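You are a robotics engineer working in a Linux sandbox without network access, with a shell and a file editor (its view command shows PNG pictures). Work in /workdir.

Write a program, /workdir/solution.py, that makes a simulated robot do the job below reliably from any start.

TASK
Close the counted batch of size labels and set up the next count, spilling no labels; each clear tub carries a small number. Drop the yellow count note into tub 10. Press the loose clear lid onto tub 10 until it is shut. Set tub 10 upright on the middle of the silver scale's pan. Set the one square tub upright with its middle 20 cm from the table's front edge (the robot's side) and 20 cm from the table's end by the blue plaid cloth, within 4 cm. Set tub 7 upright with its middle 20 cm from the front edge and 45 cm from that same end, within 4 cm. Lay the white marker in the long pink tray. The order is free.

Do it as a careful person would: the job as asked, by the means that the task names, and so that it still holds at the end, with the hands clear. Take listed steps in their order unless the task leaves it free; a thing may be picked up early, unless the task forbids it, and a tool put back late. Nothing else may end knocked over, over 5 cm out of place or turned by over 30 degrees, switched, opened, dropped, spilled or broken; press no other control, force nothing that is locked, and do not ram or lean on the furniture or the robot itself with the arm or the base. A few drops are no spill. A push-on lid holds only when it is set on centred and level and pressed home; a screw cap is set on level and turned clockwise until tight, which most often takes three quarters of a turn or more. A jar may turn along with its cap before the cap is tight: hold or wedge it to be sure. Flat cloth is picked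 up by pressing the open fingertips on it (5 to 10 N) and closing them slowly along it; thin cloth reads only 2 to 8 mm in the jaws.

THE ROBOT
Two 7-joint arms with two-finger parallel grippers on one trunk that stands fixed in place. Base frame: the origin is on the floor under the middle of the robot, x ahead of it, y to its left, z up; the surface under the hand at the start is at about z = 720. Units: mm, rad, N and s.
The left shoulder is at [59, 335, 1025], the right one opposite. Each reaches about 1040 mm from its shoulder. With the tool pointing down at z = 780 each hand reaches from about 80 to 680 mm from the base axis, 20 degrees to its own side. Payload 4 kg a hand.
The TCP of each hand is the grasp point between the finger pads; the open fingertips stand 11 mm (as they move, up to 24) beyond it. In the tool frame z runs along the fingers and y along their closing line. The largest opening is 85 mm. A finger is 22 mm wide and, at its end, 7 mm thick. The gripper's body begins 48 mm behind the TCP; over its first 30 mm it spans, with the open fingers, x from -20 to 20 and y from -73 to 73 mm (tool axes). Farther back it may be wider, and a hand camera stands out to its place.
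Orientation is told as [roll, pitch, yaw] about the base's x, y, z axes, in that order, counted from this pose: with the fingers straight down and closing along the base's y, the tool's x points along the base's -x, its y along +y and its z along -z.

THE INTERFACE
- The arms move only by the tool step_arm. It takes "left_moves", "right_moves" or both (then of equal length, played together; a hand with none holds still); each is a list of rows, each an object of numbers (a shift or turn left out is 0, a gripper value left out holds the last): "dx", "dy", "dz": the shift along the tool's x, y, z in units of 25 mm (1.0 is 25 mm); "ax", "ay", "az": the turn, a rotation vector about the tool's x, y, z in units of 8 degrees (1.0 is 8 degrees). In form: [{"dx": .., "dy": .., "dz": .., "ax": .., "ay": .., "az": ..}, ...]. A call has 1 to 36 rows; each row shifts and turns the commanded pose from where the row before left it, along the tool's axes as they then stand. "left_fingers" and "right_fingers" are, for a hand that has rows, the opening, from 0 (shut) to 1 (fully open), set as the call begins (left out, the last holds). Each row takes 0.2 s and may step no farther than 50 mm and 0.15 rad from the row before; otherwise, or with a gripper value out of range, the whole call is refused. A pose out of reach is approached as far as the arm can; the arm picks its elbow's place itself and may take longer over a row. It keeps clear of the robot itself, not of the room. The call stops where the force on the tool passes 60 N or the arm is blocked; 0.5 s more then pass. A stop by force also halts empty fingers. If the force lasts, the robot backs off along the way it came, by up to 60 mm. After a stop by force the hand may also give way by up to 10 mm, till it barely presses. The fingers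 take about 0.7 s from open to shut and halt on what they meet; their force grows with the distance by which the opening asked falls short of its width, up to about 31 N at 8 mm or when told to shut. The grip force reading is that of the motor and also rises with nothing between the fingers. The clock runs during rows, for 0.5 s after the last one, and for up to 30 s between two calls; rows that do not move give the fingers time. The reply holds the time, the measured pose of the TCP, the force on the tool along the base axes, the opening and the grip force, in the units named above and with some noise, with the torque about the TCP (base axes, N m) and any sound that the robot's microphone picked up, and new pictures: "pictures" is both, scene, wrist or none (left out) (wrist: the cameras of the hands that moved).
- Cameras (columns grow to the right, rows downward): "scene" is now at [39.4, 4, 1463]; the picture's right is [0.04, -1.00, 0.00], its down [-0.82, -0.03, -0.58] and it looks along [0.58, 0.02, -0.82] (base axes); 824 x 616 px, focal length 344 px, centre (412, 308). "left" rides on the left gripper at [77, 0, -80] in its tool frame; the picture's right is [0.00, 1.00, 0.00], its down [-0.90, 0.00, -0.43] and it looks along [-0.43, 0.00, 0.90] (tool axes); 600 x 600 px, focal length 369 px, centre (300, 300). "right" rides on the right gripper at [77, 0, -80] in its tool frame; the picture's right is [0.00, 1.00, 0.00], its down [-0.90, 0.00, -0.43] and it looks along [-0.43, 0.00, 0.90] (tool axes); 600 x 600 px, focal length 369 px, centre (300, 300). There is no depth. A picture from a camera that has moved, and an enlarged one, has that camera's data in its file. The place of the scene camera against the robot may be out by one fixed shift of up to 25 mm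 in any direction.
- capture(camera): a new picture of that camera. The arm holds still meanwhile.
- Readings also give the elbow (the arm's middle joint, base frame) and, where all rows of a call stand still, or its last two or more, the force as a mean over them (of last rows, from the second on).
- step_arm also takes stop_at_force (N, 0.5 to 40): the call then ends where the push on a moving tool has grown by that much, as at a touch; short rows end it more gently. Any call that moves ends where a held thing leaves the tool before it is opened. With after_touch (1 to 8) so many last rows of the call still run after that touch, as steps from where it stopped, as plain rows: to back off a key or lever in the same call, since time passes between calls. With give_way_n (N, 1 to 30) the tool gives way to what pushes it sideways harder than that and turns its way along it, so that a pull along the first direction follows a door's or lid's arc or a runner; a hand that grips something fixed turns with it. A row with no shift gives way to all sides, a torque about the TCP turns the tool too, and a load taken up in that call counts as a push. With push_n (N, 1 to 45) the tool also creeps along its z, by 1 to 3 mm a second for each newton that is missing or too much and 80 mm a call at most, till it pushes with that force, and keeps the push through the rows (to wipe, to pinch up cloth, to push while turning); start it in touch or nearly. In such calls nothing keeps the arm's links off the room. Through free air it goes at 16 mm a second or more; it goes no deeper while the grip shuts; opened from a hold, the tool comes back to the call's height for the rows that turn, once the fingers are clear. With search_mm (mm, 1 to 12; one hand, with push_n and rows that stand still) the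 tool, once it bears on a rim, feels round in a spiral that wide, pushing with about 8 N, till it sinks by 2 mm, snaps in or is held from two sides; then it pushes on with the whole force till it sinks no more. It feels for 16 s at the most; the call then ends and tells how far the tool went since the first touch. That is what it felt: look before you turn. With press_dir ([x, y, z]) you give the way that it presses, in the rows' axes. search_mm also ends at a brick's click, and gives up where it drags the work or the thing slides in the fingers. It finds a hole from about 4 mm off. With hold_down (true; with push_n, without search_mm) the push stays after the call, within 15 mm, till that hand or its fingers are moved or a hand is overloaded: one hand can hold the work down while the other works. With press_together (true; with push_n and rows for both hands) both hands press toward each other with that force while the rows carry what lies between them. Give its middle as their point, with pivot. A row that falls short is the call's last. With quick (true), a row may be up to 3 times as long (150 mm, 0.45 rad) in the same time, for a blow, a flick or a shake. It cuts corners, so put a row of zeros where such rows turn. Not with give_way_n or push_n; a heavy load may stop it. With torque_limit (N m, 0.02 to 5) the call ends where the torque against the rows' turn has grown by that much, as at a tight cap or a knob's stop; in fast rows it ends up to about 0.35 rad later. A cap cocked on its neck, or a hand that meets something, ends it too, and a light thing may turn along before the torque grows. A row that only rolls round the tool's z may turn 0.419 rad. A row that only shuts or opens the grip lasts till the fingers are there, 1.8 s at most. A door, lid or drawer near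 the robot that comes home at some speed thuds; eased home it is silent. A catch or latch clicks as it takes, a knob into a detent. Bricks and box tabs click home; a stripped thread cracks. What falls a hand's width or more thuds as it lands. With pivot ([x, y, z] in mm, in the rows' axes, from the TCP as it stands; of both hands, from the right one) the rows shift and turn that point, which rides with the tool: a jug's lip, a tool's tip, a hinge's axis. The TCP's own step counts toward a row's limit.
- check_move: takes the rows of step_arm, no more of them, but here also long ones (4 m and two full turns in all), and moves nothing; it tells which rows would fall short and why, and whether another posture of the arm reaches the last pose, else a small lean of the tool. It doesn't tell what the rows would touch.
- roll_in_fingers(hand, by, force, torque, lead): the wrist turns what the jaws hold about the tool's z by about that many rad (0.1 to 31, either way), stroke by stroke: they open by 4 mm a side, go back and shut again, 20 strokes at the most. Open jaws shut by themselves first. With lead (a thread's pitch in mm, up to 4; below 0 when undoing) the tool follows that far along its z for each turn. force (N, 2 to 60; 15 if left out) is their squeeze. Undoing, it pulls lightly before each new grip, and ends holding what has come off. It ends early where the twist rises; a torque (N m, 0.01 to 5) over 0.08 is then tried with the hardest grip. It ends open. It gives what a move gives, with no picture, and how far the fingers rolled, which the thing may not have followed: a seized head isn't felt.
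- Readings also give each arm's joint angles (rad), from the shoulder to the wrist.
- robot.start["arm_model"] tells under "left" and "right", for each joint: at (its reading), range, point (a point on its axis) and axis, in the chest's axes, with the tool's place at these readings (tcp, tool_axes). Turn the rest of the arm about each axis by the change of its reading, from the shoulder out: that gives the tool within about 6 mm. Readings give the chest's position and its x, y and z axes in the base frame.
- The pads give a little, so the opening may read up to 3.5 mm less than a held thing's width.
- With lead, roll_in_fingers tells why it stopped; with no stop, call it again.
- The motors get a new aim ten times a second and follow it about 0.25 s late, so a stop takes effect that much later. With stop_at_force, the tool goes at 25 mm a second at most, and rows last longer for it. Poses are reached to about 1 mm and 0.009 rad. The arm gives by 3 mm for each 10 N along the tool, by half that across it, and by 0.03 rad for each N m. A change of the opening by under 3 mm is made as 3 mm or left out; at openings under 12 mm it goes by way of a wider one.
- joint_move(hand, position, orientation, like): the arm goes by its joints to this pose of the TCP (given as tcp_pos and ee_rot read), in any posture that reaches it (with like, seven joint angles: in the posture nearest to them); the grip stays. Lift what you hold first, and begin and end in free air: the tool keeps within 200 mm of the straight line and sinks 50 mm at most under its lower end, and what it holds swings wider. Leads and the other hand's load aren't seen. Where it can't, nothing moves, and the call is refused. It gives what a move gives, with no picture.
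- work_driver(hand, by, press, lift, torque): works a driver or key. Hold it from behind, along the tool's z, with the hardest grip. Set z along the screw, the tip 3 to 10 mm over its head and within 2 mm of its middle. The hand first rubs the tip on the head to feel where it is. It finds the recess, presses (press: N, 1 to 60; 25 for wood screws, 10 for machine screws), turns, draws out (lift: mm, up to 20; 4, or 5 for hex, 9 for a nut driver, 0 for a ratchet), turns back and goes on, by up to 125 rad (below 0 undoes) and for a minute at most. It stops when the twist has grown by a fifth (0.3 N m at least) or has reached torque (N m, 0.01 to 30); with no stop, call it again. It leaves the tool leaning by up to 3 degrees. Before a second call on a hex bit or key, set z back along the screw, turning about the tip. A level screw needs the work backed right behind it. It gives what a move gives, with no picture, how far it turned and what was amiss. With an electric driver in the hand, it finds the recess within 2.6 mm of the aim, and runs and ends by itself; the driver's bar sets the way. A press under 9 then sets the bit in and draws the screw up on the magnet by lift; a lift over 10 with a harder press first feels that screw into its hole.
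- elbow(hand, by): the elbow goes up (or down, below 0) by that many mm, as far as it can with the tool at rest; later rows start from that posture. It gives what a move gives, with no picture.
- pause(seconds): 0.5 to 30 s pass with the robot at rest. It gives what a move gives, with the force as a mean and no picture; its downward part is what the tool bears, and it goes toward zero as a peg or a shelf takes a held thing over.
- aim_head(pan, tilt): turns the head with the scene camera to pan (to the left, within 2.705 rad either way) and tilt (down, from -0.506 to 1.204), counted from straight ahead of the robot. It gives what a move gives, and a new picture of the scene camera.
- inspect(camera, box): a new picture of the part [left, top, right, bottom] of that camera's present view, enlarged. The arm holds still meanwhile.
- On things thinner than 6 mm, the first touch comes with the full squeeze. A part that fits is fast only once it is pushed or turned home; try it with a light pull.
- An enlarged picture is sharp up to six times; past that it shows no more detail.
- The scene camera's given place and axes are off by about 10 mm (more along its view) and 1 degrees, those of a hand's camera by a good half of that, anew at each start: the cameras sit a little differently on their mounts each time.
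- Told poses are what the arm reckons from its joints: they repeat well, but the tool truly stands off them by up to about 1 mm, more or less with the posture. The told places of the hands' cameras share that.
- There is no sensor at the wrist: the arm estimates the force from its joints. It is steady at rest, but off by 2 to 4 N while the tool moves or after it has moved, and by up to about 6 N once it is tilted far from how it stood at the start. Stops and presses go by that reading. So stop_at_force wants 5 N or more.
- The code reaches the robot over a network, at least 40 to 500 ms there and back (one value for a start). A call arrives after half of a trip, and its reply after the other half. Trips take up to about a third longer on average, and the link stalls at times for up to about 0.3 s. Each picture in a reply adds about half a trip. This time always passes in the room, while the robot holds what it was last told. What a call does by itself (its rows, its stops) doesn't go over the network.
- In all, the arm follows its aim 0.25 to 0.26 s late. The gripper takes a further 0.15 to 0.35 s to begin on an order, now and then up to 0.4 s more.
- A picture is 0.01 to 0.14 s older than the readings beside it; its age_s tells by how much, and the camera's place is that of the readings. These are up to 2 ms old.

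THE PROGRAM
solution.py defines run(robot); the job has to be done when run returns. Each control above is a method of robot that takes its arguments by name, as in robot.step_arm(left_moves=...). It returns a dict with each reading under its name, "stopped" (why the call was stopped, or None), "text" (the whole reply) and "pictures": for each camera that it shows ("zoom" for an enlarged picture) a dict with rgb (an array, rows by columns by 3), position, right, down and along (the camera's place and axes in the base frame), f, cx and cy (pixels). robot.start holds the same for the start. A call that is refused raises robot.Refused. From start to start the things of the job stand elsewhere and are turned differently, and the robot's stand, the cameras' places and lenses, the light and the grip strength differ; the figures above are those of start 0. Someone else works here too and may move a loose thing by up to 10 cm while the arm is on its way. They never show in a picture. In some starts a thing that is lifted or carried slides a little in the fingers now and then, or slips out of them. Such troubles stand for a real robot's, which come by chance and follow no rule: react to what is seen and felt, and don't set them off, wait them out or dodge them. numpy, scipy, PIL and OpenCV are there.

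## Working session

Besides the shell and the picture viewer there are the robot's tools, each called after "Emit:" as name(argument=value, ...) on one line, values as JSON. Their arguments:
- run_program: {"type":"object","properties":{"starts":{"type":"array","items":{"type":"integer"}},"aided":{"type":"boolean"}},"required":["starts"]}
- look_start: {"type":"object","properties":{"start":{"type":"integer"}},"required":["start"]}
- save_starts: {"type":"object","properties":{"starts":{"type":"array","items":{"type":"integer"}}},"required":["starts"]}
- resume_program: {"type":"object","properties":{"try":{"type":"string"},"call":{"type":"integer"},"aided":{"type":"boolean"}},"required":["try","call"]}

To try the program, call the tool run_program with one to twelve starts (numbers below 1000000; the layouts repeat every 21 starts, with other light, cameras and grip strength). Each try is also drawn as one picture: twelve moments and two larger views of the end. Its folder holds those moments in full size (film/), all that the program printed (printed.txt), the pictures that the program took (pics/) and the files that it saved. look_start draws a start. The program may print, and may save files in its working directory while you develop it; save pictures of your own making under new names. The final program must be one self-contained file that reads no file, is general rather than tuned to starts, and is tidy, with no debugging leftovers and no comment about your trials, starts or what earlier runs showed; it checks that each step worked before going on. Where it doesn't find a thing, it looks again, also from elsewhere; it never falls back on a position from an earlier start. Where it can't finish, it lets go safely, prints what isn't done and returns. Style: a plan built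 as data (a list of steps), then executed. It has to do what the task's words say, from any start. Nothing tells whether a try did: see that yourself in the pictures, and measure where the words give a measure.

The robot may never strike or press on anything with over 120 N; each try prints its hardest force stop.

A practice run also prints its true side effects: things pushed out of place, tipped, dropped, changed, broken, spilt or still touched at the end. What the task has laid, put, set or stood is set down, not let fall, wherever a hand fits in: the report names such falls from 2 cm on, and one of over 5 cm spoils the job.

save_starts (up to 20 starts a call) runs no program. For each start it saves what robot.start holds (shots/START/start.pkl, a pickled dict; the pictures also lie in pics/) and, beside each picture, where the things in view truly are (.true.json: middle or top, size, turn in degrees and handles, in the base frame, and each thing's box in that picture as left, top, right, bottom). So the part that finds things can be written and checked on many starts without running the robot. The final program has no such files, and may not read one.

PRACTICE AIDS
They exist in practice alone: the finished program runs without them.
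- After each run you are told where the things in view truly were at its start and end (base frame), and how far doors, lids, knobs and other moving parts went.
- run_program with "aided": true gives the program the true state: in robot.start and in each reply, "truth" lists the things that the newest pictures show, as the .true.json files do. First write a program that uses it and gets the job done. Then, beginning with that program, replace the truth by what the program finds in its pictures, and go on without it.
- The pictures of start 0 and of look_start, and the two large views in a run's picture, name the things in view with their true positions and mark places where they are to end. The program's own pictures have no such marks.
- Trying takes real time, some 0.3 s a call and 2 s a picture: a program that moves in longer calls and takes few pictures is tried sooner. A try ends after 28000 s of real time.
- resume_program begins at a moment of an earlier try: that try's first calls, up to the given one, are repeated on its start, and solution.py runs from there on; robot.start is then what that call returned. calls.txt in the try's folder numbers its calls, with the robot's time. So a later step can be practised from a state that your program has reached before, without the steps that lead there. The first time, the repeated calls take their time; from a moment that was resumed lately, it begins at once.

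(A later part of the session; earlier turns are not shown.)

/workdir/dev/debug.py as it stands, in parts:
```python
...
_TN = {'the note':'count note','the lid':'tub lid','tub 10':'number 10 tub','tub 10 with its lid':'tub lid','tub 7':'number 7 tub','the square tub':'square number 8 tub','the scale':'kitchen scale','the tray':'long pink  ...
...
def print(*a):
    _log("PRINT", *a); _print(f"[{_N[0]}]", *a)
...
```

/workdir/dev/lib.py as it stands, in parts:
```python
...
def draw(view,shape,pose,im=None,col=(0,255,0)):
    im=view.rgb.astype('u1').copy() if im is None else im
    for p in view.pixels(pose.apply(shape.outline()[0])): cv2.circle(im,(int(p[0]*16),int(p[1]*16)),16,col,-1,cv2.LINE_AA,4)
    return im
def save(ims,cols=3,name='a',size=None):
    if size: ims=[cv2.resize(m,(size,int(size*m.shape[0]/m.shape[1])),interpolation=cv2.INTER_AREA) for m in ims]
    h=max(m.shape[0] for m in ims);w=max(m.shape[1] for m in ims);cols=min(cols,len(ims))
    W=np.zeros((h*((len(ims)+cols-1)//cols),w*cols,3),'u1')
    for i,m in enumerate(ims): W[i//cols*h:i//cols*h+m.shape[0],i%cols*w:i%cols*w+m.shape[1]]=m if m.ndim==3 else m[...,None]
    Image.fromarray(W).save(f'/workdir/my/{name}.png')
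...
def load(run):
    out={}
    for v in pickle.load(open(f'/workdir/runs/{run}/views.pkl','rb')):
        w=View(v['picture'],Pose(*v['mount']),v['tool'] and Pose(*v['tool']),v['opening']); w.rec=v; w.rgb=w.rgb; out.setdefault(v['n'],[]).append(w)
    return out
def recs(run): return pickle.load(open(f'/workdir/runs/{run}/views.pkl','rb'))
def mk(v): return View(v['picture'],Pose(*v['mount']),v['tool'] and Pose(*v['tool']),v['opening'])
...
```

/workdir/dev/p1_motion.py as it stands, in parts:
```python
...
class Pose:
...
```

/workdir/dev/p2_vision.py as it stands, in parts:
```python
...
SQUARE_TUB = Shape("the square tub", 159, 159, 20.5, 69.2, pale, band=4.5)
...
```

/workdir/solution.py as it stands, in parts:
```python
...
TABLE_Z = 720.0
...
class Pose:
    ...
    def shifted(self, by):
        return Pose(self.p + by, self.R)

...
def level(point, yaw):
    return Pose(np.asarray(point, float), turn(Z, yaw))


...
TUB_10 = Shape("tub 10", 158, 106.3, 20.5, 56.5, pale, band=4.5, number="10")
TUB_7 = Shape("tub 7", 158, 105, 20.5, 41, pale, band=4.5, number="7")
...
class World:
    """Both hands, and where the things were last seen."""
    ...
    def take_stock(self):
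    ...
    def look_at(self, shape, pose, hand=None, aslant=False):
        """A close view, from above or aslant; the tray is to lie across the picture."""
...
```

View /workdir/my/a.png

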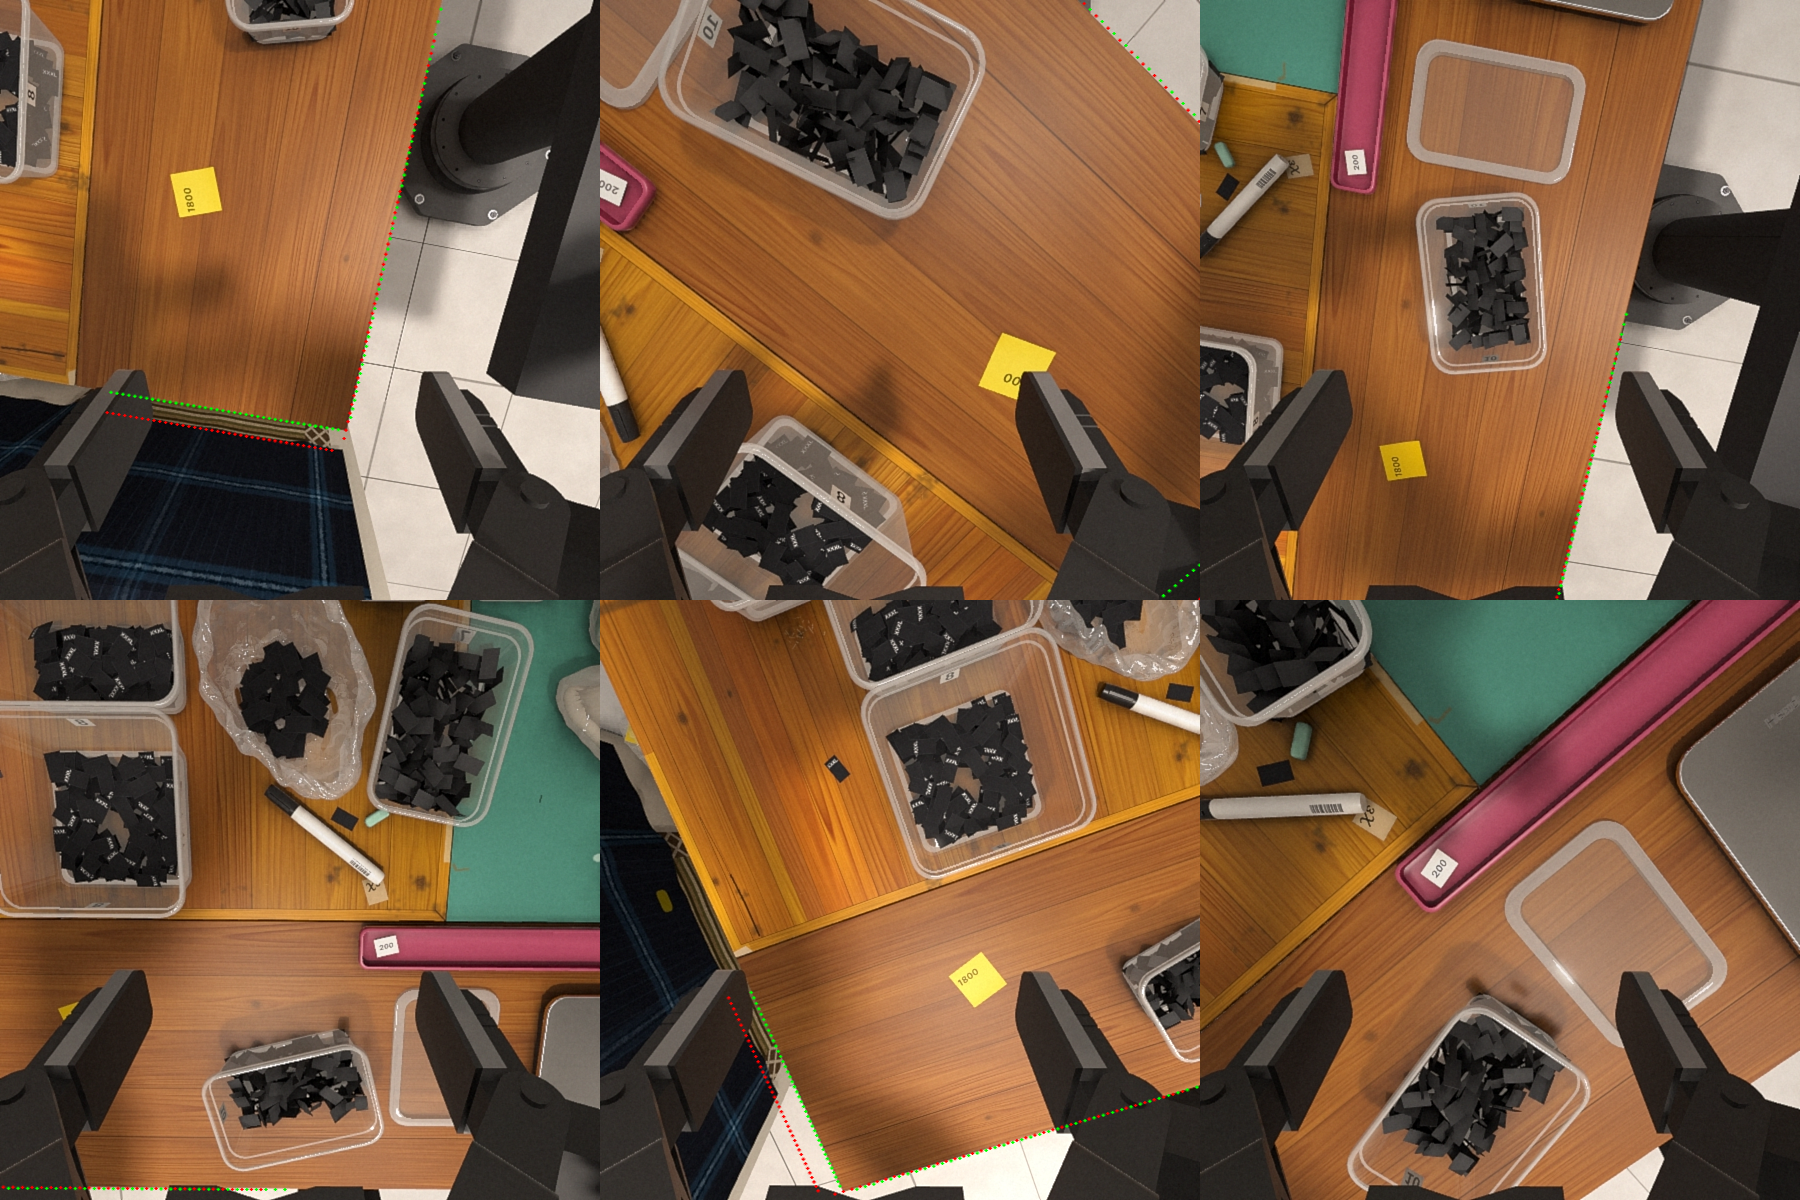

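```bash
cd /workdir && dev/lg.sh 033_start5 176 260 f | cut -c1-130 | head -50; cat > dev/q2.py <<'E'
exec(open('/workdir/dev/lib.py').read())
R=recs('033_start5'); ims=[]
for r in R:
    if r['n'] in (181,183,185,190,228,235):
        v=mk(r); im=v.rgb.astype('u1').copy()
        f=[f for f in r['fits'] if f[0]=='the square tub']
        if f:
            f=max(f,key=lambda f:f[3][0]); im=draw(v,SQUARE_TUB,Pose(f[1],f[2]),im)
        ims.append(im)
save(ims,3,'a',500)
E
python3 dev/q2.py; python3 - <<'E'
import json,glob
for f in glob.glob('/workdir/shots/0/pics/*scene.true.json')+glob.glob('/workdir/shots/0/*scene.true.json'):
    d=json.load(open(f))
    for t in (d if isinstance(d,list) else d.get('things',d)):
        print({k:t[k] for k in t if k in('name','centre','size','yaw')})
E
```

```text
[176] fit the scale [471.7 -350.4 737.5] yaw 179.9 s 0.82 v 0.90 ERR [1.7 -0.4] -0.1 truez 729.0 
[178] fit tub 10 with its lid [488.9 -353 795.5] yaw 0.4 s 0.92 v 0.63 ERR [0.9 -0] 0.4 truez 795.0 
[178] ===== set the square tub in its place
[181] fit the square tub [1002.1 115.7 786.7] yaw -89.7 tilt 2.1 s 0.76 v 0.73 ERR [252.1 -40.3] 0.3 truez 756.0 
[183] fit the square tub [1000.9 132 786.7] yaw -0.3 tilt 1.9 s 0.60 v 1.00 ERR [250.9 -24] -0.3 truez 756.0 
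[185] fit the square tub [1005.8 283.4 789.7] yaw -89.8 tilt 1.4 s 0.70 v 0.79 ERR [255.8 127.4] 0.2 truez 756.0 
[188] fit the square tub [1001.4 275.4 789.2] yaw -89.9 s 0.82 v 0.43 ERR [251.4 119.4] 0.1 truez 756.0 
[190] fit the square tub [1005.1 297.4 789.2] yaw 90.1 s 0.66 v 1.00 ERR [255.1 141.4] 0.1 truez 756.0 
[226] fit the square tub [1000.6 115.3 790.6] yaw -89.5 tilt 3.4 s 0.80 v 0.72 ERR [250.6 -40.7] 0.5 truez 756.0 
[228] fit the square tub [1000.7 166.2 788.2] yaw -89.7 tilt 0.5 s 0.62 v 0.89 ERR [250.7 10.2] 0.3 truez 756.0 
[230] fit the square tub [1006 283.5 789.8] yaw -89.8 tilt 1.4 s 0.70 v 0.79 ERR [256 127.5] 0.2 truez 756.0 
[233] fit the square tub [1001.4 275.4 789.2] yaw -89.9 s 0.82 v 0.43 ERR [251.4 119.4] 0.1 truez 756.0 
[235] fit the square tub [1004.8 297.2 789.2] yaw -89.9 s 0.71 v 1.00 ERR [254.8 141.2] 0.1 truez 756.0 
[235] PRINT set the square tub in its place: no hand can bring the square tub to its place
[235] ===== set tub 7 in its place
[238] fit tub 7 [578.1 -146.6 761] yaw -89.8 s 0.59 v 0.65 ERR [-250.9 -12.6] 11.2 truez 742.0 
[243] fit tub 7 [653.6 -230.9 760.5] yaw -89.8 tilt 4.2 s 0.52 v 0.82 ERR [-175.4 -96.9] 11.2 truez 742.0 
[246] fit tub 7 [580.2 -152.7 761] yaw -89.8 s 0.63 v 0.55 ERR [-248.8 -18.7] 11.2 truez 742.0 
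[248] fit tub 7 [654.9 -242.8 761] yaw 89.5 s 0.54 v 0.62 ERR [-174.1 -108.8] 10.5 truez 742.0 
[250] fit tub 7 [562.3 -306.1 767.5] yaw -90.0 tilt 1.6 s 0.42 v 0.71 
{'name': 'count note', 'centre': [490.0, 260.0, 721.0]}
{'name': 'number 10 tub', 'centre': [490.0, 40.0, 749.0], 'size': [107.0, 159.0, 58.0], 'yaw': -90.0}
{'name': 'kitchen scale pan', 'size': [146.0, 140.0], 'yaw': -90.0}
{'name': 'marker pen', 'centre': [684.0, 8.0, 727.0], 'size': [14.0, 14.0, 129.0], 'yaw': -37.0}
{'name': 'pen tray', 'size': [412.0, 35.0], 'yaw': 92.0}
{'name': 'number 7 tub', 'centre': [778.0, -84.0, 742.0], 'size': [105.0, 158.0, 44.0], 'yaw': -101.0}
{'name': 'square number 8 tub', 'centre': [700.0, 206.0, 756.0], 'size': [159.0, 159.0, 72.0], 'yaw': -90.0}
{'name': 'xxxl size label', 'centre': [642.0, 182.0, 728.0]}
{'name': 'xxxl size label', 'centre': [648.0, 174.0, 729.0]}
{'name': 'xxxl size label', 'centre': [649.0, 176.0, 728.0]}
{'name': 'xxxl size label', 'centre': [650.0, 214.0, 729.0]}
{'name': 'xxl size label', 'centre': [651.0, 198.0, 727.0]}
{'name': 'xxxl size label', 'centre': [657.0, 208.0, 731.0]}
{'name': 'xxxl size label', 'centre': [661.0, 207.0, 732.0]}
{'name': 'xxxl size label', 'centre': [656.0, 165.0, 727.0]}
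{'name': 'xxxl size label', 'centre': [659.0, 199.0, 729.0]}
```

View /workdir/my/a.png

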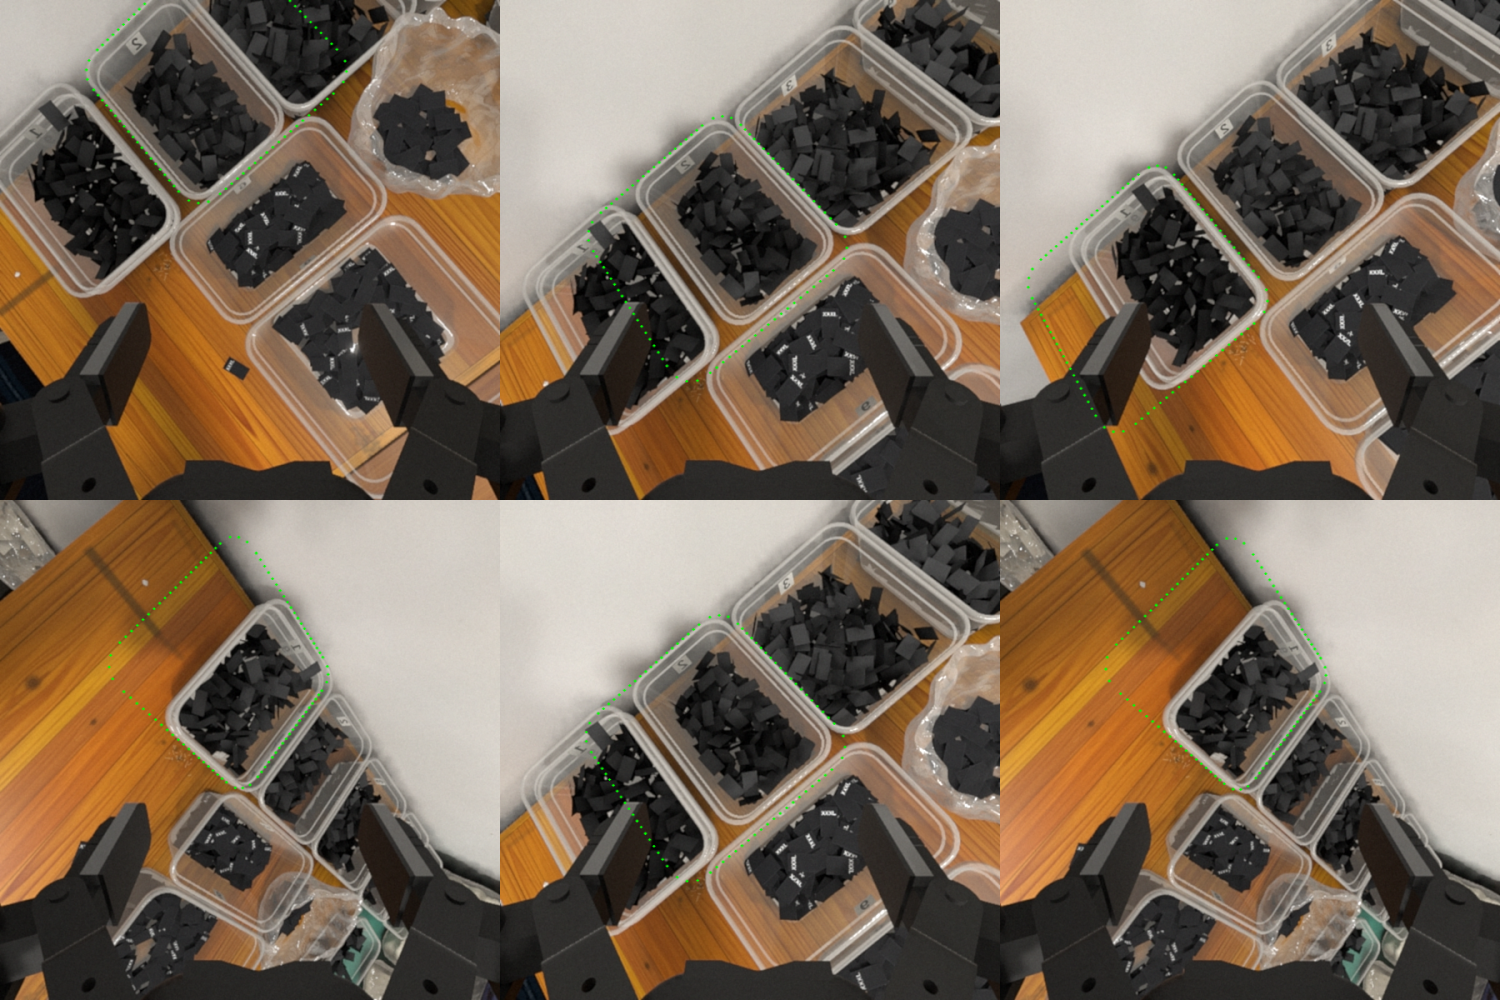

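```bash
cd /workdir && cat dev/build.sh dev/xp.sh; cat > dev/xdata.py <<'E'
def _run(robot):
    w = World(robot)
    w.take_stock()
    T = {}
    for v in _V: T.update(v['truth'])
    def true(shape):
        t = T[_TN[shape.name]]
        return level((t['centre'][0], t['centre'][1], TABLE_Z + shape.height), (t.get('yaw') or 0) + 90)
    sq, t7 = true(SQUARE_TUB), true(TUB_7)
    todo = [(TUB_7, t7), (TUB_7, t7.shifted(np.array([150, 0, 0]))), (SQUARE_TUB, sq), (SQUARE_TUB, sq.shifted(np.array([150, 0, 0]))), (TUB_10, true(TUB_10))]
    for shape, pose in todo:
        for aslant in (False, True)[:1 + (pose.p[0] < 880)]:
            try:
                w.look_at(shape, pose, None, aslant)
            except Trouble as e:
                print(e)
E
dev/build.sh dev/debug.py dev/xdata.py; tail -5 solution.py; df -h /workdir | tail -1; du -sh runs
```

```text
#!/bin/sh
# build.sh [extra files...]: parts + extras -> solution.py
cd /workdir; cat dev/p[0-9]_*.py "$@" > solution.py; python3 -m pyflakes solution.py 2>/dev/null | head; python3 -c "import ast;ast.parse(open('solution.py').read())"; wc -l solution.py
#!/bin/sh
# xp.sh exp.py start: parts + arm model literal + experiment (for resume)
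cd /workdir; python3 - $2 > /tmp/model.py <<'PY'
import pickle,sys
s=pickle.load(open(f'shots/{sys.argv[1]}/start.pkl','rb'))
import numpy as np
def L(x): return {k:L(v) for k,v in x.items()} if isinstance(x,dict) else np.asarray(x).tolist()
print("_MODEL =",L({k:s[k] for k in ('arm_model','chest position','chest axes')}))
print('''
np.set_printoptions(precision=1, suppress=True, linewidth=200)
def mkworld(robot):
    robot.start.update(_MODEL); w=World(robot); w.link('pause',seconds=0.5); return w
def show(w,side,tag,names=('number 10 tub','count note')):
    o=w.link('capture',camera=side); print(tag,[(t['name'][:9],t['centre'],t.get('yaw')) for t in o['truth'] if t['name'] in names])
''')
PY
cat dev/p[0-9]_*.py /tmp/model.py $1 > solution.py
1527 solution.py
        for aslant in (False, True)[:1 + (pose.p[0] < 880)]:
            try:
                w.look_at(shape, pose, None, aslant)
            except Trouble as e:
                print(e)
/dev/vda        252G  3.8G   78G   5% /
2.2G	runs
```

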